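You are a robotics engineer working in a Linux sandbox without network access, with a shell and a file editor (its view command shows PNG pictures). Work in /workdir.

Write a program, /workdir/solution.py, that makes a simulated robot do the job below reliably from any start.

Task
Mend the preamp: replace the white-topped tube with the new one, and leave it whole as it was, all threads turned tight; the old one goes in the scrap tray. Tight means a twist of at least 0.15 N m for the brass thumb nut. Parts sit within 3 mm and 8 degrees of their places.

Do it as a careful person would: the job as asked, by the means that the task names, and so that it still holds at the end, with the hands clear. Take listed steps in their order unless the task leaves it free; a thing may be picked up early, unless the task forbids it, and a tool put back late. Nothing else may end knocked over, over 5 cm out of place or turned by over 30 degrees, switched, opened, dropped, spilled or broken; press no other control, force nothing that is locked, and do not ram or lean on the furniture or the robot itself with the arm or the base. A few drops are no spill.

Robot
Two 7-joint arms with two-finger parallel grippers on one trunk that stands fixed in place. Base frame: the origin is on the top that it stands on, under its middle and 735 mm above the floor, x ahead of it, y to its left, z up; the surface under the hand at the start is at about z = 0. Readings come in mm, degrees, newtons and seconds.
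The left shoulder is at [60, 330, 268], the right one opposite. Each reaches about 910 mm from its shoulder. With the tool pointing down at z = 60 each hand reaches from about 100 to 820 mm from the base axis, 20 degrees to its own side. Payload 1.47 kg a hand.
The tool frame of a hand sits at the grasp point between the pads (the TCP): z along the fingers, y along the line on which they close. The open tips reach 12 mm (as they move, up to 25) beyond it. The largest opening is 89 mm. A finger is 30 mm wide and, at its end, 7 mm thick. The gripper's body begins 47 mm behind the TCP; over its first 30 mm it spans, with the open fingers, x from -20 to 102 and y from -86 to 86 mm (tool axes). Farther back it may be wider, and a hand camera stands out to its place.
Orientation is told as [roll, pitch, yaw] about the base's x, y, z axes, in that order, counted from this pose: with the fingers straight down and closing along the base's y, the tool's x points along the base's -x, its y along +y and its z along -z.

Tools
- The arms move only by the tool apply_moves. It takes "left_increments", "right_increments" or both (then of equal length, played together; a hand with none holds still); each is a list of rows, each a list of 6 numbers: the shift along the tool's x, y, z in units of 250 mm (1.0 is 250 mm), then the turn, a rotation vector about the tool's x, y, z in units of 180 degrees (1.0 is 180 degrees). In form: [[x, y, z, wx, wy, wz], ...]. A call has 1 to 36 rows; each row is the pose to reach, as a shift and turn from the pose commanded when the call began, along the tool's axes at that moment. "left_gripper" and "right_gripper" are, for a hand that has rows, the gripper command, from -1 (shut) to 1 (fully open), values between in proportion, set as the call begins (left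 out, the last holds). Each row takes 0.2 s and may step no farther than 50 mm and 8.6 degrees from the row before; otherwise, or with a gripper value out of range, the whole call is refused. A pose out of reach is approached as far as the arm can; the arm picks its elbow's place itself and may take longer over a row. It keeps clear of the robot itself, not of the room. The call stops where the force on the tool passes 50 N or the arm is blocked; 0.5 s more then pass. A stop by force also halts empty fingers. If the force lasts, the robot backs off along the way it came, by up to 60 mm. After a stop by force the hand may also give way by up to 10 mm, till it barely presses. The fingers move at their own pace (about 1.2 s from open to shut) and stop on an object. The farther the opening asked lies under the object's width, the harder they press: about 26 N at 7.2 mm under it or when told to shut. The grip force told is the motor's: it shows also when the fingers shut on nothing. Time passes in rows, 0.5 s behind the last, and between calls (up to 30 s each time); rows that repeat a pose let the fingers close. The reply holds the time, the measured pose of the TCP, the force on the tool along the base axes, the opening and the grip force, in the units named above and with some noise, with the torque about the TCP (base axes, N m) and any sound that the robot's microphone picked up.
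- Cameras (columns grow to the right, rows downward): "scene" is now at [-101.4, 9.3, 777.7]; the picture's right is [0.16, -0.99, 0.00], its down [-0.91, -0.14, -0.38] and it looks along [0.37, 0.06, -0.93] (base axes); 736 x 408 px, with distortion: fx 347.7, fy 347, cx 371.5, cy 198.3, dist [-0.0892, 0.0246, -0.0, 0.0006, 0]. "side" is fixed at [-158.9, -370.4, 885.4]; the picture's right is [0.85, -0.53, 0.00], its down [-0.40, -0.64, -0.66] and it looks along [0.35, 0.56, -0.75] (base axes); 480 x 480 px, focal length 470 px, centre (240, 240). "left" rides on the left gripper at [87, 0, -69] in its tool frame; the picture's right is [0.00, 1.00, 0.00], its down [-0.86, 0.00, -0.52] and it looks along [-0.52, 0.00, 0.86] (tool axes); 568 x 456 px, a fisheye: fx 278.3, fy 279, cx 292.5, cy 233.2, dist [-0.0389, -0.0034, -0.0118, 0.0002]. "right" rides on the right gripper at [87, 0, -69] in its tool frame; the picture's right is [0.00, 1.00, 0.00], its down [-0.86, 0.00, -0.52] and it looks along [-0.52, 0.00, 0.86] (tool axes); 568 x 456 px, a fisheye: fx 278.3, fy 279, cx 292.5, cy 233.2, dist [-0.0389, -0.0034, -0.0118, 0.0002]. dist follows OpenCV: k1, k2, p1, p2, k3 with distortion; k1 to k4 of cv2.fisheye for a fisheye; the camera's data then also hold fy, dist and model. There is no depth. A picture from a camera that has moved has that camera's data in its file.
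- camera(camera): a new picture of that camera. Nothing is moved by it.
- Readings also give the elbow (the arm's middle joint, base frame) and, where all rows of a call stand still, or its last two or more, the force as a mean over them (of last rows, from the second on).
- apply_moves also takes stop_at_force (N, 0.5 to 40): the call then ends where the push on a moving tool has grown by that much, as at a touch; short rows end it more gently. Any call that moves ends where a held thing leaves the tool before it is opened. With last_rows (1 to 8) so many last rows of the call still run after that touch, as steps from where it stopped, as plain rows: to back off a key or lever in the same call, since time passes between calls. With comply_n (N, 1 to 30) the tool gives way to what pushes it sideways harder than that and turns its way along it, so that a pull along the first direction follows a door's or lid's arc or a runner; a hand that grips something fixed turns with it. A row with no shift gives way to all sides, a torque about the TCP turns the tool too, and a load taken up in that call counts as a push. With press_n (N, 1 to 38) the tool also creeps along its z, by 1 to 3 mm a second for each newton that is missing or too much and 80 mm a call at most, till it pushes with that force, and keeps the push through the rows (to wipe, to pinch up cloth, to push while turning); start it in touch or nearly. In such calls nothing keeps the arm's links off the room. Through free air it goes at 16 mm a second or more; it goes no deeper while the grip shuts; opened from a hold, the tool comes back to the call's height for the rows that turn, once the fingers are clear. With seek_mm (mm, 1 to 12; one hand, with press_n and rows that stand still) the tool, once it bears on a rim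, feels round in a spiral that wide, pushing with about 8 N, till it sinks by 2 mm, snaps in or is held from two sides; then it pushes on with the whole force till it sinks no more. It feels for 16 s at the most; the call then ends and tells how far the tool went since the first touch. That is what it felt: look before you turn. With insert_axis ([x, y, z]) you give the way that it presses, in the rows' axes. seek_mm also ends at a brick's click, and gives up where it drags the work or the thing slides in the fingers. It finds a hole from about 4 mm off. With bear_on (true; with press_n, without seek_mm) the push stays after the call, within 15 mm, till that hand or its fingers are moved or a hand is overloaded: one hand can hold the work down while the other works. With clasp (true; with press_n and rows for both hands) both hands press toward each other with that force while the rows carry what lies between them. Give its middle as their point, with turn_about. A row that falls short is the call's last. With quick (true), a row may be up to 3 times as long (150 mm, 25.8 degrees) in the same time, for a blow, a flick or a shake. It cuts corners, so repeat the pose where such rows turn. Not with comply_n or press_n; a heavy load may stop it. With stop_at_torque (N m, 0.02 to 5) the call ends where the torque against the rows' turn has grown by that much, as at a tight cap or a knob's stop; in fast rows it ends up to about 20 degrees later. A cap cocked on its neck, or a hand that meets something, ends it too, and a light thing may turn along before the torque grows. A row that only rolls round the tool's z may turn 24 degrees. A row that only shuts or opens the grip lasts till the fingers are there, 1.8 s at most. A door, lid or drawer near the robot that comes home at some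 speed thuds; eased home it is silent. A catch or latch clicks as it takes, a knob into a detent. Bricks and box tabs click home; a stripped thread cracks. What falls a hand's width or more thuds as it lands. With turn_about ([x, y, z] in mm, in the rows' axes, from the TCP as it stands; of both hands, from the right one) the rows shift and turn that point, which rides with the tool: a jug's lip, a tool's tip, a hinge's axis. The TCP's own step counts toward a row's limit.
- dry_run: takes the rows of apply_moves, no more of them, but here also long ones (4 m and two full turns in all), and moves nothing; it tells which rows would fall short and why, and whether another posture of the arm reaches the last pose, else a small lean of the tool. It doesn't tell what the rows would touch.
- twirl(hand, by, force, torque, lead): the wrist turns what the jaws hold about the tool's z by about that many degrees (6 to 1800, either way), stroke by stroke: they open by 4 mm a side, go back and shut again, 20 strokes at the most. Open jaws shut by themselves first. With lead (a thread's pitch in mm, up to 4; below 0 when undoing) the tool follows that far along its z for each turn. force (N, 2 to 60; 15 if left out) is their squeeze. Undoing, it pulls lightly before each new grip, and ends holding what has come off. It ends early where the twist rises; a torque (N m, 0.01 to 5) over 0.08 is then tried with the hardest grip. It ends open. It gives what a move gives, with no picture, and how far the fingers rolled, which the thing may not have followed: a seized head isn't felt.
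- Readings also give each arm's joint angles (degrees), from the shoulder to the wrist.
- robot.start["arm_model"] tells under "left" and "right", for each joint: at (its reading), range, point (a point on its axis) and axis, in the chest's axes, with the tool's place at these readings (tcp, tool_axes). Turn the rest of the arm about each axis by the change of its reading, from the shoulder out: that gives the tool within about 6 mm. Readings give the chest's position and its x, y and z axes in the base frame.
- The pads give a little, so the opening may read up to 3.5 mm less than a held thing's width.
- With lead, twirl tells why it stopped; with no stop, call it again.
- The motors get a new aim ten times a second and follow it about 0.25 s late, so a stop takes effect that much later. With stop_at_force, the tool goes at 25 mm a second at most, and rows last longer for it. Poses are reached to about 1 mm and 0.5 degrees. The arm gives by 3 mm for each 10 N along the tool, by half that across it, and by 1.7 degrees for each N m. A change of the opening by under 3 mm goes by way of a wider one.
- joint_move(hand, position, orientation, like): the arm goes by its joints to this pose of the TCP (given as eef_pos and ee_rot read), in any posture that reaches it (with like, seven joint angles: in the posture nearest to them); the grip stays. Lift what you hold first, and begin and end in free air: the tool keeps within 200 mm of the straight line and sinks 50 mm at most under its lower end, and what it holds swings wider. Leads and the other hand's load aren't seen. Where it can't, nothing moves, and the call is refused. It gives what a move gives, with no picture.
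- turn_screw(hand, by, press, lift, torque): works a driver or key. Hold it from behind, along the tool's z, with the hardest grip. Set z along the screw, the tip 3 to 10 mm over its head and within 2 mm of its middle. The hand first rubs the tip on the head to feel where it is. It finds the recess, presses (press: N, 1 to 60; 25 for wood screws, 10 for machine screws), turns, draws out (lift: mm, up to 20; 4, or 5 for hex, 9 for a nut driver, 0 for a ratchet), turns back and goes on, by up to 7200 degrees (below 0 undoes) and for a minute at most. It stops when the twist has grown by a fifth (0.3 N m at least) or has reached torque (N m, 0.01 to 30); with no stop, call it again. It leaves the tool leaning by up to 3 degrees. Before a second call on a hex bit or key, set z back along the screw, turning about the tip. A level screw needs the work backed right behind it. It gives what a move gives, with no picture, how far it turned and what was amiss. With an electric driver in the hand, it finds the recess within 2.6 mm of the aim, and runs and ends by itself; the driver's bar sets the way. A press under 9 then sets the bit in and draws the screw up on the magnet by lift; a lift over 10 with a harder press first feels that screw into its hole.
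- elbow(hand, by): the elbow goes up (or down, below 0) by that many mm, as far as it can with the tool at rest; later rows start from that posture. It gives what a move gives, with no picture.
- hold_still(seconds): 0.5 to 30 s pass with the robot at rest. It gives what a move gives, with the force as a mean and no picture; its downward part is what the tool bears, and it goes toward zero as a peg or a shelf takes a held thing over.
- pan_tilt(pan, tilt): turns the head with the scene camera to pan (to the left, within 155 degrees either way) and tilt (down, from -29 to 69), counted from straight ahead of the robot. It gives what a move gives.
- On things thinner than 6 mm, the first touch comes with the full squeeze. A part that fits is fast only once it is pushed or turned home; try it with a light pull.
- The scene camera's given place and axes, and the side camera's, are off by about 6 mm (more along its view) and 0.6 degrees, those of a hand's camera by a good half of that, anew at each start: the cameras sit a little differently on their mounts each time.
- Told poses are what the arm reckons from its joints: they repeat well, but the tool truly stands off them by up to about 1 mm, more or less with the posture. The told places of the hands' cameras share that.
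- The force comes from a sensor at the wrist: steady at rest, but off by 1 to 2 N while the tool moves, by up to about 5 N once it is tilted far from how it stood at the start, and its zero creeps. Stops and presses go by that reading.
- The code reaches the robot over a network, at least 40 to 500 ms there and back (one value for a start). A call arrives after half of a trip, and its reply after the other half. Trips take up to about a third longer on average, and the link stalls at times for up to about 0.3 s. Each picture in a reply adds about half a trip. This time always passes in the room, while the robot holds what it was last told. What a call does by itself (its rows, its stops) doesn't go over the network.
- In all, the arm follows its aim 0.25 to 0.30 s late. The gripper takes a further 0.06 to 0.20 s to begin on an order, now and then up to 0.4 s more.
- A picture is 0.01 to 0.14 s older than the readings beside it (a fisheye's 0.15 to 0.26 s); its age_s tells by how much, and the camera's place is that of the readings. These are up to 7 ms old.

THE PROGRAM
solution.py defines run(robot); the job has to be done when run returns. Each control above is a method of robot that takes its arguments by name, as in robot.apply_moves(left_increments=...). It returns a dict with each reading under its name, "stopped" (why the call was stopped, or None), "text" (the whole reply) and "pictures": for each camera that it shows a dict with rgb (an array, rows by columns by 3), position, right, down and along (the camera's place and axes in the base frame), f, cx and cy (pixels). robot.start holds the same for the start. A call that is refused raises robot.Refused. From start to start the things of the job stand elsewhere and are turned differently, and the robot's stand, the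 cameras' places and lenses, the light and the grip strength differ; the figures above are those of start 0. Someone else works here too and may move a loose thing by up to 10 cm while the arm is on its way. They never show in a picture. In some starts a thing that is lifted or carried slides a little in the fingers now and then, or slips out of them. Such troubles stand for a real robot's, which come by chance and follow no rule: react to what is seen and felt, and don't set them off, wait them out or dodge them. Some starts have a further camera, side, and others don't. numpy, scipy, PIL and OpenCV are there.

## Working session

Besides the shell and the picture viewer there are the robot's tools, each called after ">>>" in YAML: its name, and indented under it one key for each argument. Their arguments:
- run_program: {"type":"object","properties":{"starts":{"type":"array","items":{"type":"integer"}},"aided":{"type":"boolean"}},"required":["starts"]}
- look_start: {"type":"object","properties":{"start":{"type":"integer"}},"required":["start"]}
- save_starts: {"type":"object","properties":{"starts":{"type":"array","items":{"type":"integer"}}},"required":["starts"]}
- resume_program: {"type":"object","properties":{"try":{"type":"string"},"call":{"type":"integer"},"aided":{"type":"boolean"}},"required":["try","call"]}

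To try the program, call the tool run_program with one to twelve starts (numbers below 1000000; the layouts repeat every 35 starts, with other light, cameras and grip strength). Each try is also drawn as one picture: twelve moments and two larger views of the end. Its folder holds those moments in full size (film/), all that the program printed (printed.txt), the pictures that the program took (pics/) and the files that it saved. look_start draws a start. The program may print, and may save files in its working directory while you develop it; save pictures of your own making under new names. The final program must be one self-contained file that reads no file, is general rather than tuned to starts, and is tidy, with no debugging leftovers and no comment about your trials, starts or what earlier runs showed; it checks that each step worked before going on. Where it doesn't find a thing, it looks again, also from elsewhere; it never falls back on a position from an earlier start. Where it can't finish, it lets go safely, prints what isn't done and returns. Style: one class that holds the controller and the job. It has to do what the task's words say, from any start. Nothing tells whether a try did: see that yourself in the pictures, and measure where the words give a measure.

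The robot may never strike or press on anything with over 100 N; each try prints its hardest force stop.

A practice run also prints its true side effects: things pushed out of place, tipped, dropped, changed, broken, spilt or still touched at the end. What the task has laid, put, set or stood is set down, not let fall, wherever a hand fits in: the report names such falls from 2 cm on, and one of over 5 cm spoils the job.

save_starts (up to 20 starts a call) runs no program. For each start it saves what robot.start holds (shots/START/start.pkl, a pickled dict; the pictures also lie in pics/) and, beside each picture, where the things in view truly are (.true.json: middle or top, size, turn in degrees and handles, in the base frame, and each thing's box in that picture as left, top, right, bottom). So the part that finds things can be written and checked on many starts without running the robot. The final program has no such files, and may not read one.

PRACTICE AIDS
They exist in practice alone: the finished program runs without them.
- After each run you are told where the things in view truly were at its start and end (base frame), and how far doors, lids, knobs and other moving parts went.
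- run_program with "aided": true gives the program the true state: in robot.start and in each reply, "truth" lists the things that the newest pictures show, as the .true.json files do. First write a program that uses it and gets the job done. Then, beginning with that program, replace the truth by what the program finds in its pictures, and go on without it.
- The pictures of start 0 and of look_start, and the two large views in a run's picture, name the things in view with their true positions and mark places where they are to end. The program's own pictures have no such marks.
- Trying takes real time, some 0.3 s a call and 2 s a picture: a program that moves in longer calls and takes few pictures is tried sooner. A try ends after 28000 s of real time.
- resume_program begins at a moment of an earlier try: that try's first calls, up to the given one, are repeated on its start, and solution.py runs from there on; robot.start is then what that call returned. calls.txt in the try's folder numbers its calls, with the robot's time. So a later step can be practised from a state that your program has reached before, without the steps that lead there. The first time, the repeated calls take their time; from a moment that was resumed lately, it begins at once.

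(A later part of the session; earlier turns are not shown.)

>>> run_program:
  starts: [160,161,162,163,164,165,166,167,168,169,170,171]

```text
start 160: the program ran to its end; ended at 1257 s after 667 calls; force stops 0; side effects: none; picture: runs/055_start160/film.png
truly, at the start (base frame, mm): tube cage middle [245.0, 200.0, 81.0], turned -90.0 degrees; tube middle [245.0, 226.0, 77.0], turned -90.0 degrees; tube middle [270.0, 429.0, 46.0], turned -169.0 degrees; brass thumb nut middle [245.0, 268.0, 129.0], turned -90.0 degrees; brass thumb nut middle [245.0, 132.0, 129.0], turned -90.0 degrees; white-topped tube middle [245.0, 174.0, 77.0], turned -90.0 degrees; scrap tray top [255.0, -212.0, 4.0], turned -94.0 degrees; preamp leaflet middle [528.0, 138.0, 133.0], turned -92.0 degrees; tube preamp middle [269.0, 200.0, 72.0], turned -90.0 degrees; orange band t-shirt middle [445.0, -222.0, 36.0], its own corners (two of the hem, then the upper outer ends) [[524.0, -222.0, 2.0], [452.0, -233.0, 2.0], [398.0, -129.0, 1.0], [500.0, -305.0, 1.0]], the middle of its top edge [363.0, -209.0, 5.0], 19% lying open; teal band t-shirt middle [455.0, 622.0, 36.0], its own corners (two of the hem, then the upper outer ends) [[376.0, 622.0, 2.0], [448.0, 633.0, 2.0], [502.0, 529.0, 1.0], [400.0, 705.0, 1.0]], the middle of its top edge [537.0, 609.0, 5.0], 19% lying open
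truly, at the end (base frame, mm): tube cage middle [245.0, 200.0, 81.0], turned -90.0 degrees; tube middle [245.0, 227.0, 77.0], turned -90.0 degrees; tube middle [244.0, 175.0, 77.0], turned -91.0 degrees; brass thumb nut middle [245.0, 269.0, 129.0], turned -48.0 degrees; brass thumb nut middle [244.0, 133.0, 129.0], turned -124.0 degrees; white-topped tube middle [255.0, -210.0, 41.0], turned -94.0 degrees; scrap tray top [255.0, -212.0, 4.0], turned -94.0 degrees; preamp leaflet middle [528.0, 138.0, 133.0], turned -92.0 degrees; orange band t-shirt middle [445.0, -222.0, 36.0], its own corners (two of the hem, then the upper outer ends) [[524.0, -222.0, 2.0], [452.0, -233.0, 2.0], [398.0, -129.0, 1.0], [500.0, -305.0, 1.0]], the middle of its top edge [363.0, -209.0, 5.0], 19% lying open; scrap tray middle [255.0, -212.0, 14.0], turned -94.0 degrees; tube preamp middle [268.0, 201.0, 72.0], turned -90.0 degrees; preamp board middle [275.0, 200.0, 12.0], turned -90.0 degrees
The preamp is mended.

start 161: the program ran to its end; ended at 1486 s after 766 calls; force stops 0; side effects: none; picture: runs/055_start161/film.png
truly, at the start (base frame, mm): tube cage middle [245.0, 200.0, 81.0], turned -90.0 degrees; tube middle [245.0, 226.0, 77.0], turned -90.0 degrees; tube middle [259.0, 462.0, 37.0], turned 83.0 degrees; brass thumb nut middle [245.0, 268.0, 129.0], turned -90.0 degrees; brass thumb nut middle [245.0, 132.0, 129.0], turned -90.0 degrees; white-topped tube middle [245.0, 174.0, 77.0], turned -90.0 degrees; scrap tray top [247.0, -226.0, 4.0], turned -69.0 degrees; preamp leaflet middle [552.0, 108.0, 133.0], turned -103.0 degrees; teal band t-shirt middle [455.0, 622.0, 36.0], its own corners (two of the hem, then the upper outer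 ends) [[376.0, 622.0, 2.0], [448.0, 633.0, 2.0], [502.0, 529.0, 1.0], [400.0, 705.0, 1.0]], the middle of its top edge [537.0, 609.0, 5.0], 19% lying open; tube preamp middle [269.0, 200.0, 72.0], turned -90.0 degrees; orange band t-shirt middle [445.0, -222.0, 36.0], its own corners (two of the hem, then the upper outer ends) [[524.0, -223.0, 2.0], [452.0, -233.0, 2.0], [398.0, -130.0, 1.0], [500.0, -305.0, 1.0]], the middle of its top edge [363.0, -209.0, 5.0], 19% lying open; preamp board middle [275.0, 200.0, 12.0], turned -90.0 degrees
truly, at the end (base frame, mm): tube cage middle [244.0, 199.0, 81.0], turned -90.0 degrees; tube middle [245.0, 226.0, 77.0], turned -90.0 degrees; tube middle [244.0, 174.0, 77.0], turned -88.0 degrees; brass thumb nut middle [245.0, 268.0, 129.0], turned 132.0 degrees; brass thumb nut middle [244.0, 132.0, 129.0], turned -142.0 degrees; white-topped tube middle [248.0, -225.0, 41.0], turned -90.0 degrees; scrap tray top [247.0, -226.0, 4.0], turned -69.0 degrees; preamp leaflet middle [552.0, 108.0, 133.0], turned -103.0 degrees; orange band t-shirt middle [445.0, -222.0, 36.0], its own corners (two of the hem, then the upper outer ends) [[524.0, -223.0, 2.0], [452.0, -233.0, 2.0], [398.0, -130.0, 1.0], [500.0, -305.0, 1.0]], the middle of its top edge [363.0, -209.0, 5.0], 19% lying open; tube preamp middle [269.0, 200.0, 72.0], turned -90.0 degrees; scrap tray middle [247.0, -226.0, 14.0], turned -69.0 degrees; preamp board middle [275.0, 200.0, 12.0], turned -90.0 degrees
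Trying to tighten the right nut: the fingers missed the right nut
The preamp is mended.

start 162: the program ran to its end; ended at 1443 s after 736 calls; force stops 0; side effects: none; picture: runs/055_start162/film.png
truly, at the start (base frame, mm): tube cage middle [245.0, 200.0, 81.0], turned -90.0 degrees; tube middle [245.0, 226.0, 77.0], turned -90.0 degrees; tube middle [244.0, 339.0, 23.0], turned -36.0 degrees; brass thumb nut middle [245.0, 268.0, 129.0], turned -90.0 degrees; brass thumb nut middle [245.0, 132.0, 129.0], turned -90.0 degrees; white-topped tube middle [245.0, 174.0, 77.0], turned -90.0 degrees; scrap tray top [257.0, -227.0, 4.0], turned -113.0 degrees; teal band t-shirt middle [455.0, 622.0, 36.0], its own corners (two of the hem, then the upper outer ends) [[376.0, 622.0, 2.0], [448.0, 633.0, 2.0], [502.0, 529.0, 1.0], [400.0, 705.0, 1.0]], the middle of its top edge [537.0, 609.0, 5.0], 19% lying open; preamp leaflet middle [503.0, 110.0, 133.0], turned -91.0 degrees; tube preamp middle [269.0, 200.0, 72.0], turned -90.0 degrees; preamp board middle [275.0, 200.0, 12.0], turned -90.0 degrees
truly, at the end (base frame, mm): tube cage middle [244.0, 199.0, 81.0], turned -90.0 degrees; tube middle [244.0, 226.0, 77.0], turned -90.0 degrees; tube middle [243.0, 174.0, 77.0], turned -93.0 degrees; brass thumb nut middle [244.0, 268.0, 129.0], turned -93.0 degrees; brass thumb nut middle [244.0, 132.0, 129.0], turned -124.0 degrees; white-topped tube middle [257.0, -225.0, 41.0], turned -94.0 degrees; scrap tray top [257.0, -227.0, 4.0], turned -113.0 degrees; preamp leaflet middle [503.0, 110.0, 133.0], turned -91.0 degrees; orange band t-shirt middle [445.0, -222.0, 36.0], its own corners (two of the hem, then the upper outer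 ends) [[524.0, -222.0, 2.0], [452.0, -233.0, 2.0], [398.0, -129.0, 1.0], [500.0, -305.0, 1.0]], the middle of its top edge [363.0, -209.0, 5.0], 19% lying open; tube preamp middle [268.0, 200.0, 72.0], turned -90.0 degrees; scrap tray middle [257.0, -227.0, 14.0], turned -113.0 degrees; preamp board middle [275.0, 200.0, 12.0], turned -90.0 degrees
The preamp is mended.

start 163: the program ran to its end; ended at 1289 s after 681 calls; force stops 0; side effects: none; picture: runs/055_start163/film.png
truly, at the start (base frame, mm): tube cage middle [195.0, 150.0, 81.0], turned -90.0 degrees; tube middle [195.0, 176.0, 77.0], turned -90.0 degrees; tube middle [95.0, 142.0, 37.0], turned 117.0 degrees; brass thumb nut middle [195.0, 218.0, 129.0], turned -90.0 degrees; brass thumb nut middle [195.0, 82.0, 129.0], turned -90.0 degrees; white-topped tube middle [195.0, 124.0, 77.0], turned -90.0 degrees; scrap tray top [215.0, -288.0, 4.0], turned -84.0 degrees; teal band t-shirt middle [405.0, 572.0, 36.0], its own corners (two of the hem, then the upper outer ends) [[326.0, 572.0, 2.0], [398.0, 583.0, 2.0], [452.0, 479.0, 1.0], [350.0, 655.0, 1.0]], the middle of its top edge [487.0, 559.0, 5.0], 19% lying open; preamp leaflet middle [502.0, 63.0, 133.0], turned -73.0 degrees; tube preamp middle [219.0, 150.0, 72.0], turned -90.0 degrees; preamp board middle [225.0, 150.0, 12.0], turned -90.0 degrees
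truly, at the end (base frame, mm): tube cage middle [195.0, 149.0, 81.0], turned -90.0 degrees; tube middle [195.0, 176.0, 77.0], turned -90.0 degrees; tube middle [195.0, 124.0, 77.0], turned -88.0 degrees; brass thumb nut middle [195.0, 218.0, 129.0], turned 128.0 degrees; brass thumb nut middle [195.0, 82.0, 129.0], turned -120.0 degrees; white-topped tube middle [215.0, -286.0, 41.0], turned -90.0 degrees; scrap tray top [215.0, -288.0, 4.0], turned -84.0 degrees; preamp leaflet middle [502.0, 63.0, 133.0], turned -73.0 degrees; tube preamp middle [219.0, 150.0, 72.0], turned -90.0 degrees; orange band t-shirt middle [395.0, -272.0, 36.0], its own corners (two of the hem, then the upper outer ends) [[474.0, -273.0, 2.0], [402.0, -283.0, 2.0], [348.0, -180.0, 1.0], [450.0, -355.0, 1.0]], the middle of its top edge [313.0, -259.0, 5.0], 19% lying open; preamp board middle [225.0, 150.0, 12.0], turned -90.0 degrees
The preamp is mended.

start 164: the program ran to its end; ended at 1337 s after 708 calls; force stops 0; side effects: none; picture: runs/055_start164/film.png
truly, at the start (base frame, mm): tube cage middle [245.0, 200.0, 81.0], turned -90.0 degrees; tube middle [245.0, 226.0, 77.0], turned -90.0 degrees; tube middle [155.0, 404.0, 14.0], turned 51.0 degrees; brass thumb nut middle [245.0, 268.0, 129.0], turned -90.0 degrees; brass thumb nut middle [245.0, 132.0, 129.0], turned -90.0 degrees; white-topped tube middle [245.0, 174.0, 77.0], turned -90.0 degrees; scrap tray top [201.0, -217.0, 4.0], turned -83.0 degrees; teal band t-shirt middle [455.0, 622.0, 36.0], its own corners (two of the hem, then the upper outer ends) [[376.0, 622.0, 2.0], [448.0, 633.0, 2.0], [502.0, 529.0, 1.0], [400.0, 705.0, 1.0]], the middle of its top edge [537.0, 609.0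, 5.0], 19% lying open; preamp leaflet middle [520.0, 222.0, 133.0], turned -101.0 degrees; tube preamp middle [269.0, 200.0, 72.0], turned -90.0 degrees; preamp board middle [275.0, 200.0, 12.0], turned -90.0 degrees; orange band t-shirt middle [445.0, -222.0, 36.0], its own corners (two of the hem, then the upper outer ends) [[524.0, -223.0, 2.0], [452.0, -233.0, 2.0], [398.0, -130.0, 1.0], [500.0, -305.0, 1.0]], the middle of its top edge [363.0, -209.0, 5.0], 19% lying open
truly, at the end (base frame, mm): tube cage middle [246.0, 199.0, 81.0], turned -89.0 degrees; tube middle [246.0, 226.0, 77.0], turned -90.0 degrees; tube middle [246.0, 174.0, 77.0], turned -89.0 degrees; brass thumb nut middle [246.0, 268.0, 129.0], turned 133.0 degrees; brass thumb nut middle [246.0, 132.0, 129.0], turned -124.0 degrees; white-topped tube middle [203.0, -215.0, 41.0], turned -90.0 degrees; scrap tray top [201.0, -217.0, 4.0], turned -83.0 degrees; orange band t-shirt middle [445.0, -222.0, 36.0], its own corners (two of the hem, then the upper outer ends) [[524.0, -223.0, 2.0], [452.0, -233.0, 2.0], [398.0, -130.0, 1.0], [500.0, -305.0, 1.0]], the middle of its top edge [363.0, -209.0, 5.0], 19% lying open; preamp leaflet middle [520.0, 222.0, 133.0], turned -101.0 degrees; tube preamp middle [270.0, 200.0, 72.0], turned -90.0 degrees; scrap tray middle [201.0, -217.0, 14.0], turned -83.0 degrees; preamp board middle [275.0, 200.0, 12.0], turned -90.0 degrees
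The preamp is mended.

start 165: the program ran to its end; ended at 1316 s after 665 calls; force stops 0; side effects: none; picture: runs/055_start165/film.png
truly, at the start (base frame, mm): tube cage middle [245.0, 200.0, 81.0], turned -90.0 degrees; tube middle [245.0, 226.0, 77.0], turned -90.0 degrees; tube middle [134.0, 228.0, 37.0], turned 77.0 degrees; brass thumb nut middle [245.0, 268.0, 129.0], turned -90.0 degrees; brass thumb nut middle [245.0, 132.0, 129.0], turned -90.0 degrees; white-topped tube middle [245.0, 174.0, 77.0], turned -90.0 degrees; scrap tray top [245.0, -218.0, 4.0], turned -94.0 degrees; preamp leaflet middle [510.0, 142.0, 133.0], turned -89.0 degrees; tube preamp middle [269.0, 200.0, 72.0], turned -90.0 degrees; preamp board middle [275.0, 200.0, 12.0], turned -90.0 degrees; teal band t-shirt middle [455.0, 622.0, 36.0], its own corners (two of the hem, then the upper outer ends) [[376.0, 622.0, 2.0], [448.0, 633.0, 2.0], [502.0, 529.0, 1.0], [400.0, 705.0, 1.0]], the middle of its top edge [537.0, 609.0, 5.0], 19% lying open; orange band t-shirt middle [445.0, -222.0, 36.0], its own corners (two of the hem, then the upper outer ends) [[524.0, -223.0, 2.0], [452.0, -233.0, 2.0], [398.0, -130.0, 1.0], [500.0, -305.0, 1.0]], the middle of its top edge [363.0, -209.0, 5.0], 19% lying open
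truly, at the end (base frame, mm): tube cage middle [245.0, 200.0, 81.0], turned -90.0 degrees; tube middle [245.0, 226.0, 77.0], turned -90.0 degrees; tube middle [245.0, 174.0, 77.0], turned -93.0 degrees; brass thumb nut middle [245.0, 268.0, 129.0], turned 170.0 degrees; brass thumb nut middle [245.0, 132.0, 129.0], turned -128.0 degrees; white-topped tube middle [245.0, -217.0, 41.0], turned -90.0 degrees; scrap tray top [245.0, -218.0, 4.0], turned -94.0 degrees; preamp leaflet middle [510.0, 142.0, 133.0], turned -89.0 degrees; orange band t-shirt middle [445.0, -222.0, 36.0], its own corners (two of the hem, then the upper outer ends) [[524.0, -223.0, 2.0], [452.0, -233.0, 2.0], [398.0, -130.0, 1.0], [500.0, -305.0, 1.0]], the middle of its top edge [363.0, -209.0, 5.0], 19% lying open; tube preamp middle [269.0, 200.0, 72.0], turned -90.0 degrees; scrap tray middle [245.0, -218.0, 14.0], turned -94.0 degrees; preamp board middle [275.0, 200.0, 12.0], turned -90.0 degrees
The preamp is mended.

start 166: the program ran to its end; ended at 1398 s after 680 calls; force stops 0; side effects: none; picture: runs/055_start166/film.png
truly, at the start (base frame, mm): tube cage middle [245.0, 200.0, 81.0], turned -90.0 degrees; tube middle [245.0, 226.0, 77.0], turned -90.0 degrees; tube middle [272.0, 362.0, 46.0], turned 32.0 degrees; brass thumb nut middle [245.0, 268.0, 129.0], turned -90.0 degrees; brass thumb nut middle [245.0, 132.0, 129.0], turned -90.0 degrees; white-topped tube middle [245.0, 174.0, 77.0], turned -90.0 degrees; scrap tray top [280.0, -194.0, 4.0], turned -105.0 degrees; preamp leaflet middle [512.0, 179.0, 133.0], turned -88.0 degrees; tube preamp middle [269.0, 200.0, 72.0], turned -90.0 degrees; preamp board middle [275.0, 200.0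, 12.0], turned -90.0 degrees; orange band t-shirt middle [445.0, -222.0, 36.0], its own corners (two of the hem, then the upper outer ends) [[524.0, -223.0, 2.0], [452.0, -233.0, 2.0], [398.0, -130.0, 1.0], [500.0, -305.0, 1.0]], the middle of its top edge [363.0, -209.0, 5.0], 19% lying open; teal band t-shirt middle [455.0, 622.0, 36.0], its own corners (two of the hem, then the upper outer ends) [[376.0, 622.0, 2.0], [448.0, 633.0, 2.0], [502.0, 529.0, 1.0], [400.0, 705.0, 1.0]], the middle of its top edge [537.0, 609.0, 5.0], 19% lying open; scrap tray middle [280.0, -194.0, 14.0], turned -105.0 degrees
truly, at the end (base frame, mm): tube cage middle [243.0, 199.0, 81.0], turned -90.0 degrees; tube middle [244.0, 226.0, 77.0], turned -90.0 degrees; tube middle [244.0, 174.0, 78.0], turned -91.0 degrees; brass thumb nut middle [244.0, 268.0, 129.0], turned 133.0 degrees; brass thumb nut middle [244.0, 132.0, 129.0], turned -125.0 degrees; white-topped tube middle [280.0, -191.0, 41.0], turned -90.0 degrees; scrap tray top [280.0, -194.0, 4.0], turned -105.0 degrees; preamp leaflet middle [512.0, 179.0, 133.0], turned -88.0 degrees; orange band t-shirt middle [445.0, -222.0, 36.0], its own corners (two of the hem, then the upper outer ends) [[524.0, -223.0, 2.0], [452.0, -233.0, 2.0], [398.0, -130.0, 1.0], [500.0, -305.0, 1.0]], the middle of its top edge [363.0, -209.0, 5.0], 19% lying open; scrap tray middle [280.0, -194.0, 14.0], turned -105.0 degrees; tube preamp middle [268.0, 200.0, 72.0], turned -90.0 degrees; preamp board middle [275.0, 200.0, 12.0], turned -90.0 degrees
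The preamp is mended.

start 167: the program ran to its end; ended at 1245 s after 692 calls; force stops 0; side effects: none; picture: runs/055_start167/film.png
truly, at the start (base frame, mm): tube cage middle [245.0, 200.0, 81.0], turned -90.0 degrees; tube middle [245.0, 226.0, 77.0], turned -90.0 degrees; tube middle [283.0, 438.0, 46.0], turned 42.0 degrees; brass thumb nut middle [245.0, 268.0, 129.0], turned -90.0 degrees; brass thumb nut middle [245.0, 132.0, 129.0], turned -90.0 degrees; white-topped tube middle [245.0, 174.0, 77.0], turned -90.0 degrees; scrap tray top [259.0, -215.0, 4.0], turned -78.0 degrees; preamp leaflet middle [494.0, 110.0, 133.0], turned -87.0 degrees; tube preamp middle [269.0, 200.0, 72.0], turned -90.0 degrees; preamp board middle [275.0, 200.0, 12.0], turned -90.0 degrees; teal band t-shirt middle [455.0, 622.0, 36.0], its own corners (two of the hem, then the upper outer ends) [[376.0, 622.0, 2.0], [448.0, 633.0, 2.0], [502.0, 529.0, 1.0], [400.0, 705.0, 1.0]], the middle of its top edge [537.0, 609.0, 5.0], 19% lying open; orange band t-shirt middle [445.0, -222.0, 36.0], its own corners (two of the hem, then the upper outer ends) [[524.0, -222.0, 2.0], [452.0, -233.0, 2.0], [398.0, -129.0, 1.0], [500.0, -305.0, 1.0]], the middle of its top edge [363.0, -209.0, 5.0], 19% lying open
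truly, at the end (base frame, mm): tube cage middle [246.0, 200.0, 81.0], turned -90.0 degrees; tube middle [246.0, 226.0, 77.0], turned -90.0 degrees; tube middle [246.0, 174.0, 77.0], turned -91.0 degrees; brass thumb nut middle [246.0, 268.0, 129.0], turned 132.0 degrees; brass thumb nut middle [246.0, 132.0, 129.0], turned -125.0 degrees; white-topped tube middle [260.0, -214.0, 41.0], turned -90.0 degrees; scrap tray top [259.0, -215.0, 4.0], turned -78.0 degrees; preamp leaflet middle [494.0, 110.0, 133.0], turned -87.0 degrees; orange band t-shirt middle [445.0, -222.0, 36.0], its own corners (two of the hem, then the upper outer ends) [[524.0, -222.0, 2.0], [452.0, -233.0, 2.0], [398.0, -129.0, 1.0], [500.0, -305.0, 1.0]], the middle of its top edge [363.0, -209.0, 5.0], 19% lying open; scrap tray middle [259.0, -215.0, 14.0], turned -78.0 degrees; tube preamp middle [270.0, 200.0, 72.0], turned -90.0 degrees; preamp board middle [275.0, 200.0, 12.0], turned -90.0 degrees
The preamp is mended.

start 168: the program ran to its end; ended at 1933 s after 1049 calls; force stops 0; side effects: none; picture: runs/055_start168/film.png
truly, at the start (base frame, mm): tube cage middle [245.0, 200.0, 81.0], turned -90.0 degrees; tube middle [245.0, 226.0, 77.0], turned -90.0 degrees; tube middle [267.0, 415.0, 46.0], turned 148.0 degrees; brass thumb nut middle [245.0, 268.0, 129.0], turned -90.0 degrees; brass thumb nut middle [245.0, 132.0, 129.0], turned -90.0 degrees; white-topped tube middle [245.0, 174.0, 77.0], turned -90.0 degrees; scrap tray top [278.0, -228.0, 4.0], turned -98.0 degrees; preamp leaflet middle [505.0, 210.0, 133.0], turned -89.0 degrees; tube preamp middle [269.0, 200.0, 72.0], turned -90.0 degrees; teal band t-shirt middle [455.0,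 622.0, 36.0], its own corners (two of the hem, then the upper outer ends) [[376.0, 622.0, 2.0], [448.0, 633.0, 2.0], [502.0, 529.0, 1.0], [400.0, 705.0, 1.0]], the middle of its top edge [537.0, 609.0, 5.0], 19% lying open; preamp board middle [275.0, 200.0, 12.0], turned -90.0 degrees; orange band t-shirt middle [445.0, -222.0, 36.0], its own corners (two of the hem, then the upper outer ends) [[524.0, -223.0, 2.0], [452.0, -233.0, 2.0], [398.0, -130.0, 1.0], [500.0, -305.0, 1.0]], the middle of its top edge [363.0, -209.0, 5.0], 19% lying open; scrap tray middle [278.0, -228.0, 14.0], turned -98.0 degrees
truly, at the end (base frame, mm): tube cage middle [245.0, 200.0, 81.0], turned -90.0 degrees; tube middle [246.0, 226.0, 77.0], turned -90.0 degrees; tube middle [245.0, 174.0, 78.0], turned -88.0 degrees; brass thumb nut middle [246.0, 268.0, 129.0], turned -178.0 degrees; brass thumb nut middle [245.0, 132.0, 129.0], turned -134.0 degrees; white-topped tube middle [280.0, -226.0, 41.0], turned -90.0 degrees; scrap tray top [278.0, -228.0, 4.0], turned -98.0 degrees; orange band t-shirt middle [445.0, -218.0, 34.0], its own corners (two of the hem, then the upper outer ends) [[525.0, -223.0, 2.0], [452.0, -233.0, 2.0], [398.0, -130.0, 1.0], [500.0, -305.0, 1.0]], the middle of its top edge [362.0, -209.0, 5.0], 20% lying open; preamp leaflet middle [505.0, 210.0, 133.0], turned -89.0 degrees; scrap tray middle [278.0, -228.0, 14.0], turned -98.0 degrees; tube preamp middle [270.0, 200.0, 72.0], turned -90.0 degrees; preamp board middle [275.0, 200.0, 12.0], turned -90.0 degrees
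Trying to tighten the left nut: the left nut slipped out
Trying to tighten the left nut: the left nut slipped out
Trying to tighten the left nut: the left nut slipped out
The preamp is mended.

start 169: the program ran to its end; ended at 1462 s after 751 calls; force stops 0; side effects: none; picture: runs/055_start169/film.png
truly, at the start (base frame, mm): tube cage middle [245.0, 200.0, 81.0], turned -90.0 degrees; tube middle [245.0, 226.0, 77.0], turned -90.0 degrees; tube middle [341.0, 331.0, 36.0], turned -31.0 degrees; brass thumb nut middle [245.0, 268.0, 129.0], turned -90.0 degrees; brass thumb nut middle [245.0, 132.0, 129.0], turned -90.0 degrees; white-topped tube middle [245.0, 174.0, 77.0], turned -90.0 degrees; scrap tray top [222.0, -244.0, 4.0], turned -68.0 degrees; teal band t-shirt middle [455.0, 622.0, 36.0], its own corners (two of the hem, then the upper outer ends) [[376.0, 622.0, 2.0], [448.0, 633.0, 2.0], [502.0, 529.0, 1.0], [400.0, 705.0, 1.0]], the middle of its top edge [537.0, 609.0, 5.0], 19% lying open; preamp leaflet middle [556.0, 114.0, 133.0], turned -78.0 degrees; tube preamp middle [269.0, 200.0, 72.0], turned -90.0 degrees; preamp board middle [275.0, 200.0, 12.0], turned -90.0 degrees; orange band t-shirt middle [445.0, -222.0, 36.0], its own corners (two of the hem, then the upper outer ends) [[524.0, -222.0, 2.0], [452.0, -233.0, 2.0], [398.0, -129.0, 1.0], [500.0, -305.0, 1.0]], the middle of its top edge [363.0, -209.0, 5.0], 19% lying open
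truly, at the end (base frame, mm): tube cage middle [245.0, 200.0, 81.0], turned -90.0 degrees; tube middle [245.0, 227.0, 77.0], turned -90.0 degrees; tube middle [246.0, 175.0, 77.0], turned -91.0 degrees; brass thumb nut middle [245.0, 269.0, 129.0], turned 125.0 degrees; brass thumb nut middle [245.0, 133.0, 129.0], turned -171.0 degrees; white-topped tube middle [226.0, -246.0, 41.0], turned -90.0 degrees; scrap tray top [222.0, -244.0, 4.0], turned -68.0 degrees; preamp leaflet middle [556.0, 114.0, 133.0], turned -78.0 degrees; orange band t-shirt middle [445.0, -222.0, 36.0], its own corners (two of the hem, then the upper outer ends) [[524.0, -222.0, 2.0], [452.0, -233.0, 2.0], [398.0, -129.0, 1.0], [500.0, -305.0, 1.0]], the middle of its top edge [363.0, -209.0, 5.0], 19% lying open; tube preamp middle [269.0, 201.0, 72.0], turned -90.0 degrees; scrap tray middle [222.0, -244.0, 14.0], turned -68.0 degrees; preamp board middle [275.0, 200.0, 12.0], turned -90.0 degrees
Trying to tighten the right nut: the fingers missed the right nut
The preamp is mended.

start 170: the program ran to its end; ended at 1258 s after 636 calls; force stops 0; side effects: none; picture: runs/055_start170/film.png
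truly, at the start (base frame, mm): tube cage middle [245.0, 200.0, 81.0], turned -90.0 degrees; tube middle [245.0, 226.0, 77.0], turned -90.0 degrees; tube middle [136.0, 195.0, 37.0], turned 152.0 degrees; brass thumb nut middle [245.0, 268.0, 129.0], turned -90.0 degrees; brass thumb nut middle [245.0, 132.0, 129.0], turned -90.0 degrees; white-topped tube middle [245.0, 174.0, 77.0], turned -90.0 degrees; scrap tray top [254.0, -242.0, 4.0], turned -101.0 degrees; teal band t-shirt middle [455.0, 622.0, 36.0], its own corners (two of the hem, then the upper outer ends) [[376.0, 622.0, 2.0], [448.0, 633.0, 2.0], [502.0, 529.0, 1.0], [400.0, 705.0, 1.0]], the middle of its top edge [537.0, 609.0, 5.0], 19% lying open; preamp leaflet middle [536.0, 123.0, 133.0], turned -86.0 degrees; tube preamp middle [269.0, 200.0, 72.0], turned -90.0 degrees; preamp board middle [275.0, 200.0, 12.0], turned -90.0 degrees
truly, at the end (base frame, mm): tube cage middle [244.0, 200.0, 81.0], turned -90.0 degrees; tube middle [245.0, 227.0, 77.0], turned -90.0 degrees; tube middle [245.0, 175.0, 77.0], turned -92.0 degrees; brass thumb nut middle [245.0, 269.0, 129.0], turned 126.0 degrees; brass thumb nut middle [245.0, 133.0, 129.0], turned -128.0 degrees; white-topped tube middle [256.0, -240.0, 41.0], turned -90.0 degrees; scrap tray top [254.0, -242.0, 4.0], turned -101.0 degrees; preamp leaflet middle [536.0, 123.0, 133.0], turned -86.0 degrees; orange band t-shirt middle [445.0, -222.0, 36.0], its own corners (two of the hem, then the upper outer ends) [[524.0, -222.0, 2.0], [452.0, -233.0, 2.0], [398.0, -129.0, 1.0], [500.0, -305.0, 1.0]], the middle of its top edge [363.0, -209.0, 5.0], 19% lying open; tube preamp middle [269.0, 201.0, 72.0], turned -90.0 degrees; scrap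 tray middle [254.0, -242.0, 14.0], turned -101.0 degrees; preamp board middle [275.0, 201.0, 12.0], turned -90.0 degrees
The preamp is mended.

start 171: the program ran to its end; ended at 1428 s after 772 calls; force stops 0; side effects: none; picture: runs/055_start171/film.png
truly, at the start (base frame, mm): tube cage middle [245.0, 200.0, 81.0], turned -90.0 degrees; tube middle [245.0, 226.0, 77.0], turned -90.0 degrees; tube middle [314.0, 334.0, 46.0], turned 84.0 degrees; brass thumb nut middle [245.0, 268.0, 129.0], turned -90.0 degrees; brass thumb nut middle [245.0, 132.0, 129.0], turned -90.0 degrees; white-topped tube middle [245.0, 174.0, 77.0], turned -90.0 degrees; scrap tray top [233.0, -245.0, 4.0], turned -105.0 degrees; teal band t-shirt middle [455.0, 622.0, 36.0], its own corners (two of the hem, then the upper outer ends) [[376.0, 622.0, 2.0], [448.0, 633.0, 2.0], [502.0, 529.0, 1.0], [400.0, 705.0, 1.0]], the middle of its top edge [537.0, 609.0, 5.0], 19% lying open; preamp leaflet middle [535.0, 161.0, 133.0], turned -85.0 degrees; tube preamp middle [269.0, 200.0, 72.0], turned -90.0 degrees; orange band t-shirt middle [445.0, -222.0, 36.0], its own corners (two of the hem, then the upper outer ends) [[524.0, -223.0, 2.0], [452.0, -233.0, 2.0], [398.0, -130.0, 1.0], [500.0, -305.0, 1.0]], the middle of its top edge [363.0, -209.0, 5.0], 19% lying open; preamp board middle [275.0, 200.0, 12.0], turned -90.0 degrees
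truly, at the end (base frame, mm): tube cage middle [245.0, 200.0, 81.0], turned -90.0 degrees; tube middle [245.0, 226.0, 77.0], turned -90.0 degrees; tube middle [246.0, 174.0, 77.0], turned -88.0 degrees; brass thumb nut middle [246.0, 268.0, 129.0], turned 159.0 degrees; brass thumb nut middle [245.0, 132.0, 129.0], turned -125.0 degrees; white-topped tube middle [234.0, -244.0, 41.0], turned -90.0 degrees; scrap tray top [233.0, -245.0, 4.0], turned -105.0 degrees; preamp leaflet middle [535.0, 161.0, 133.0], turned -85.0 degrees; orange band t-shirt middle [445.0, -222.0, 36.0], its own corners (two of the hem, then the upper outer ends) [[524.0, -223.0, 2.0], [452.0, -233.0, 2.0], [398.0, -130.0, 1.0], [500.0, -305.0, 1.0]], the middle of its top edge [363.0, -209.0, 5.0], 19% lying open; tube preamp middle [269.0, 200.0, 72.0], turned -90.0 degrees; scrap tray middle [233.0, -245.0, 14.0], turned -105.0 degrees; preamp board middle [275.0, 200.0, 12.0], turned -90.0 degrees
Trying to tighten the left nut: the fingers missed the left nut
The preamp is mended.
```

```bash
cd /workdir; ls runs/055_start161 runs/055_start161/pics | head -30; grep -l "missed" runs/04[3-6]_*/printed.txt; for s in 161 169 171; do echo == $s; cat runs/055_start$s/printed.txt; done; sed -n 1,6p runs/055_start161/calls.txt | cut -c1-300
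```

```text
runs/055_start161:
calls.txt
film
film.png
pics
printed.txt
solution.py

runs/055_start161/pics:
000_left.json
000_left.png
000_right.json
000_right.png
000_scene.json
000_scene.png
000_side.json
000_side.png
008_left.json
008_left.png
013_left.json
013_left.png
019_left.json
019_left.png
024_left.json
024_left.png
039_right.json
039_right.png
044_right.json
044_right.png
049_right.json
runs/044_start83/printed.txt
runs/044_start87/printed.txt
runs/045_start134/printed.txt
== 161
Trying to tighten the right nut: the fingers missed the right nut
The preamp is mended.
== 169
Trying to tighten the right nut: the fingers missed the right nut
The preamp is mended.
== 171
Trying to tighten the left nut: the fingers missed the left nut
The preamp is mended.
1 3.9 s joint_move
2 7.6 s joint_move
3 8.1 s dry_run
4 12.5 s apply_moves
5 13.5 s apply_moves
6 13.7 s camera
```

View /workdir/runs/055_start168/film.png

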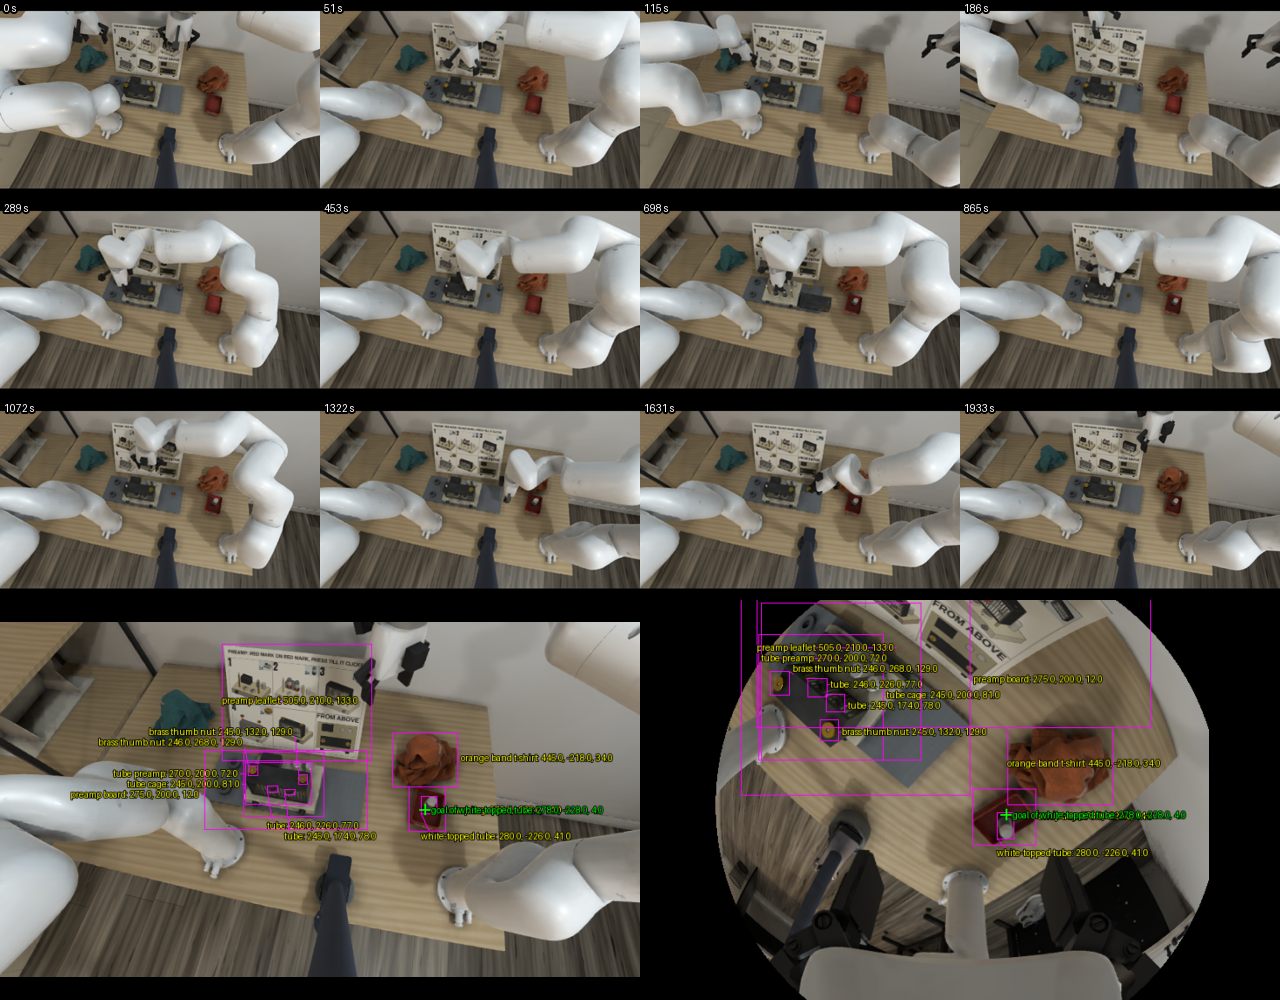

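```bash
cd /workdir; for s in 161 169 171; do echo == $s; ls runs/055_start$s/pics/*.png | sed 's/.*\///' | tr '\n' ' '; echo; grep -n "twirl\|joint_move" runs/055_start$s/calls.txt | cut -d: -f2 | tr '\n' ';'; echo; done; cat mont.py | head -40
```

```text
== 161
000_left.png 000_right.png 000_scene.png 000_side.png 008_left.png 013_left.png 019_left.png 024_left.png 039_right.png 044_right.png 049_right.png 054_right.png 069_left.png 074_left.png 079_left.png 085_left.png 093_left.png 124_right.png 129_right.png 134_right.png 139_right.png 145_right.png 213_right.png 218_right.png 291_right.png 295_right.png 314_right.png 318_right.png 322_right.png 327_right.png 333_right.png 340_right.png 350_right.png 355_right.png 359_right.png 364_right.png 369_right.png 374_right.png 379_right.png 383_right.png 389_right.png 394_right.png 398_right.png 402_right.png 406_right.png 411_right.png 434_right.png 438_right.png 442_right.png 446_right.png 461_right.png 465_right.png 469_right.png 473_right.png 477_right.png 481_right.png 486_right.png 495_right.png 513_right.png 518_right.png 523_right.png 528_right.png 534_right.png 538_right.png 543_right.png 557_right.png 562_right.png 566_right.png 570_right.png 575_right.png 579_right.png 584_right.png 589_right.png 607_right.png 612_right.png 676_right.png 681_right.png 686_right.png 691_right.png 696_right.png 702_right.png 718_right.png 724_right.png 787_right.png 793_right.png 797_right.png 802_right.png 813_right.png 818_right.png 
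1 3.9 s joint_move;2 7.6 s joint_move;23 44.6 s joint_move;24 49.2 s joint_move;25 52.2 s joint_move;46 103.7 s joint_move;47 105.9 s joint_move;48 109.7 s joint_move;91 214.1 s joint_move;92 218.6 s joint_move;93 221.0 s joint_move;499 939.5 s joint_move;613 1175.1 s twirl;721 1395.9 s twirl;745 1440.4 s twirl;761 1477.4 s twirl;766 1485.7 s joint_move;
== 169
000_left.png 000_right.png 000_scene.png 000_side.png 010_left.png 015_left.png 021_left.png 026_left.png 039_right.png 044_right.png 049_right.png 054_right.png 069_left.png 075_left.png 080_left.png 086_left.png 114_right.png 118_right.png 124_right.png 128_right.png 141_left.png 168_right.png 173_right.png 179_right.png 184_right.png 189_right.png 256_right.png 261_right.png 333_right.png 337_right.png 356_right.png 360_right.png 364_right.png 369_right.png 374_right.png 381_right.png 385_right.png 395_right.png 399_right.png 405_right.png 409_right.png 413_right.png 419_right.png 425_right.png 446_right.png 451_right.png 456_right.png 460_right.png 466_right.png 470_right.png 476_right.png 484_right.png 503_right.png 507_right.png 512_right.png 517_right.png 523_right.png 528_right.png 541_right.png 546_right.png 551_right.png 555_right.png 559_right.png 564_right.png 568_right.png 573_right.png 591_right.png 596_right.png 660_right.png 666_right.png 671_right.png 675_right.png 680_right.png 686_right.png 703_right.png 708_right.png 772_right.png 777_right.png 781_right.png 786_right.png 797_right.png 802_right.png 
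1 3.5 s joint_move;2 7.3 s joint_move;23 43.0 s joint_move;24 46.8 s joint_move;25 49.2 s joint_move;46 100.9 s joint_move;47 103.3 s joint_move;48 107.1 s joint_move;82 178.4 s joint_move;83 182.2 s joint_move;84 185.3 s joint_move;105 240.5 s joint_move;106 242.8 s joint_move;107 246.5 s joint_move;129 295.3 s joint_move;130 299.1 s joint_move;131 301.5 s joint_move;484 924.8 s joint_move;598 1151.7 s twirl;706 1369.8 s twirl;730 1417.0 s twirl;746 1453.4 s twirl;751 1461.6 s joint_move;
== 171
000_left.png 000_right.png 000_scene.png 000_side.png 008_left.png 012_left.png 017_left.png 022_left.png 037_right.png 042_right.png 047_right.png 052_right.png 067_left.png 073_left.png 078_left.png 084_left.png 110_right.png 115_right.png 120_right.png 126_right.png 131_right.png 204_right.png 210_right.png 280_right.png 284_right.png 304_right.png 308_right.png 312_right.png 316_right.png 323_right.png 330_right.png 340_right.png 345_right.png 349_right.png 354_right.png 359_right.png 364_right.png 368_right.png 372_right.png 376_right.png 381_right.png 385_right.png 389_right.png 393_right.png 398_right.png 419_right.png 425_right.png 429_right.png 433_right.png 448_right.png 452_right.png 456_right.png 460_right.png 464_right.png 468_right.png 473_right.png 482_right.png 501_right.png 505_right.png 509_right.png 513_right.png 518_right.png 523_right.png 541_right.png 546_right.png 611_right.png 616_right.png 621_right.png 625_right.png 631_right.png 637_right.png 648_right.png 652_right.png 657_right.png 662_right.png 667_right.png 671_right.png 677_right.png 693_right.png 698_right.png 702_right.png 707_right.png 723_right.png 729_right.png 792_right.png 798_right.png 802_right.png 807_right.png 818_right.png 823_right.png 
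1 3.7 s joint_move;2 7.3 s joint_move;22 38.9 s joint_move;23 42.6 s joint_move;24 45.6 s joint_move;45 100.5 s joint_move;46 103.4 s joint_move;47 107.1 s joint_move;81 170.9 s joint_move;82 175.4 s joint_move;83 177.8 s joint_move;551 995.3 s twirl;589 1057.9 s joint_move;727 1340.5 s twirl;751 1384.2 s twirl;767 1419.9 s twirl;772 1427.5 s joint_move;
import sys,cv2,numpy as np
out,cols,sc=sys.argv[1],int(sys.argv[2]),float(sys.argv[3])
ims=[cv2.imread(f) for f in sys.argv[4:]]
ims=[cv2.resize(i,None,fx=sc,fy=sc,interpolation=cv2.INTER_CUBIC if sc>1 else cv2.INTER_AREA) for i in ims]
H=max(i.shape[0] for i in ims);W=max(i.shape[1] for i in ims)
o=np.zeros((H*((len(ims)+cols-1)//cols),W*cols,3),np.uint8)
for k,(i,f) in enumerate(zip(ims,sys.argv[4:])):
    i=i.copy();cv2.putText(i,f[-28:],(4,14),0,.45,(0,255,255),1)
    o[k//cols*H:k//cols*H+i.shape[0],k%cols*W:k%cols*W+i.shape[1]]=i
cv2.imwrite(out,o)
```

```bash
cd /workdir; a=runs/055_start161/pics; b=runs/055_start169/pics; c=runs/055_start171/pics; python3 mont.py v/m.png 3 0.75 $a/538_right.png $a/543_right.png $a/566_right.png $b/523_right.png $b/528_right.png $b/551_right.png $c/631_right.png $c/637_right.png $c/657_right.png
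```

```text
(no output)
```

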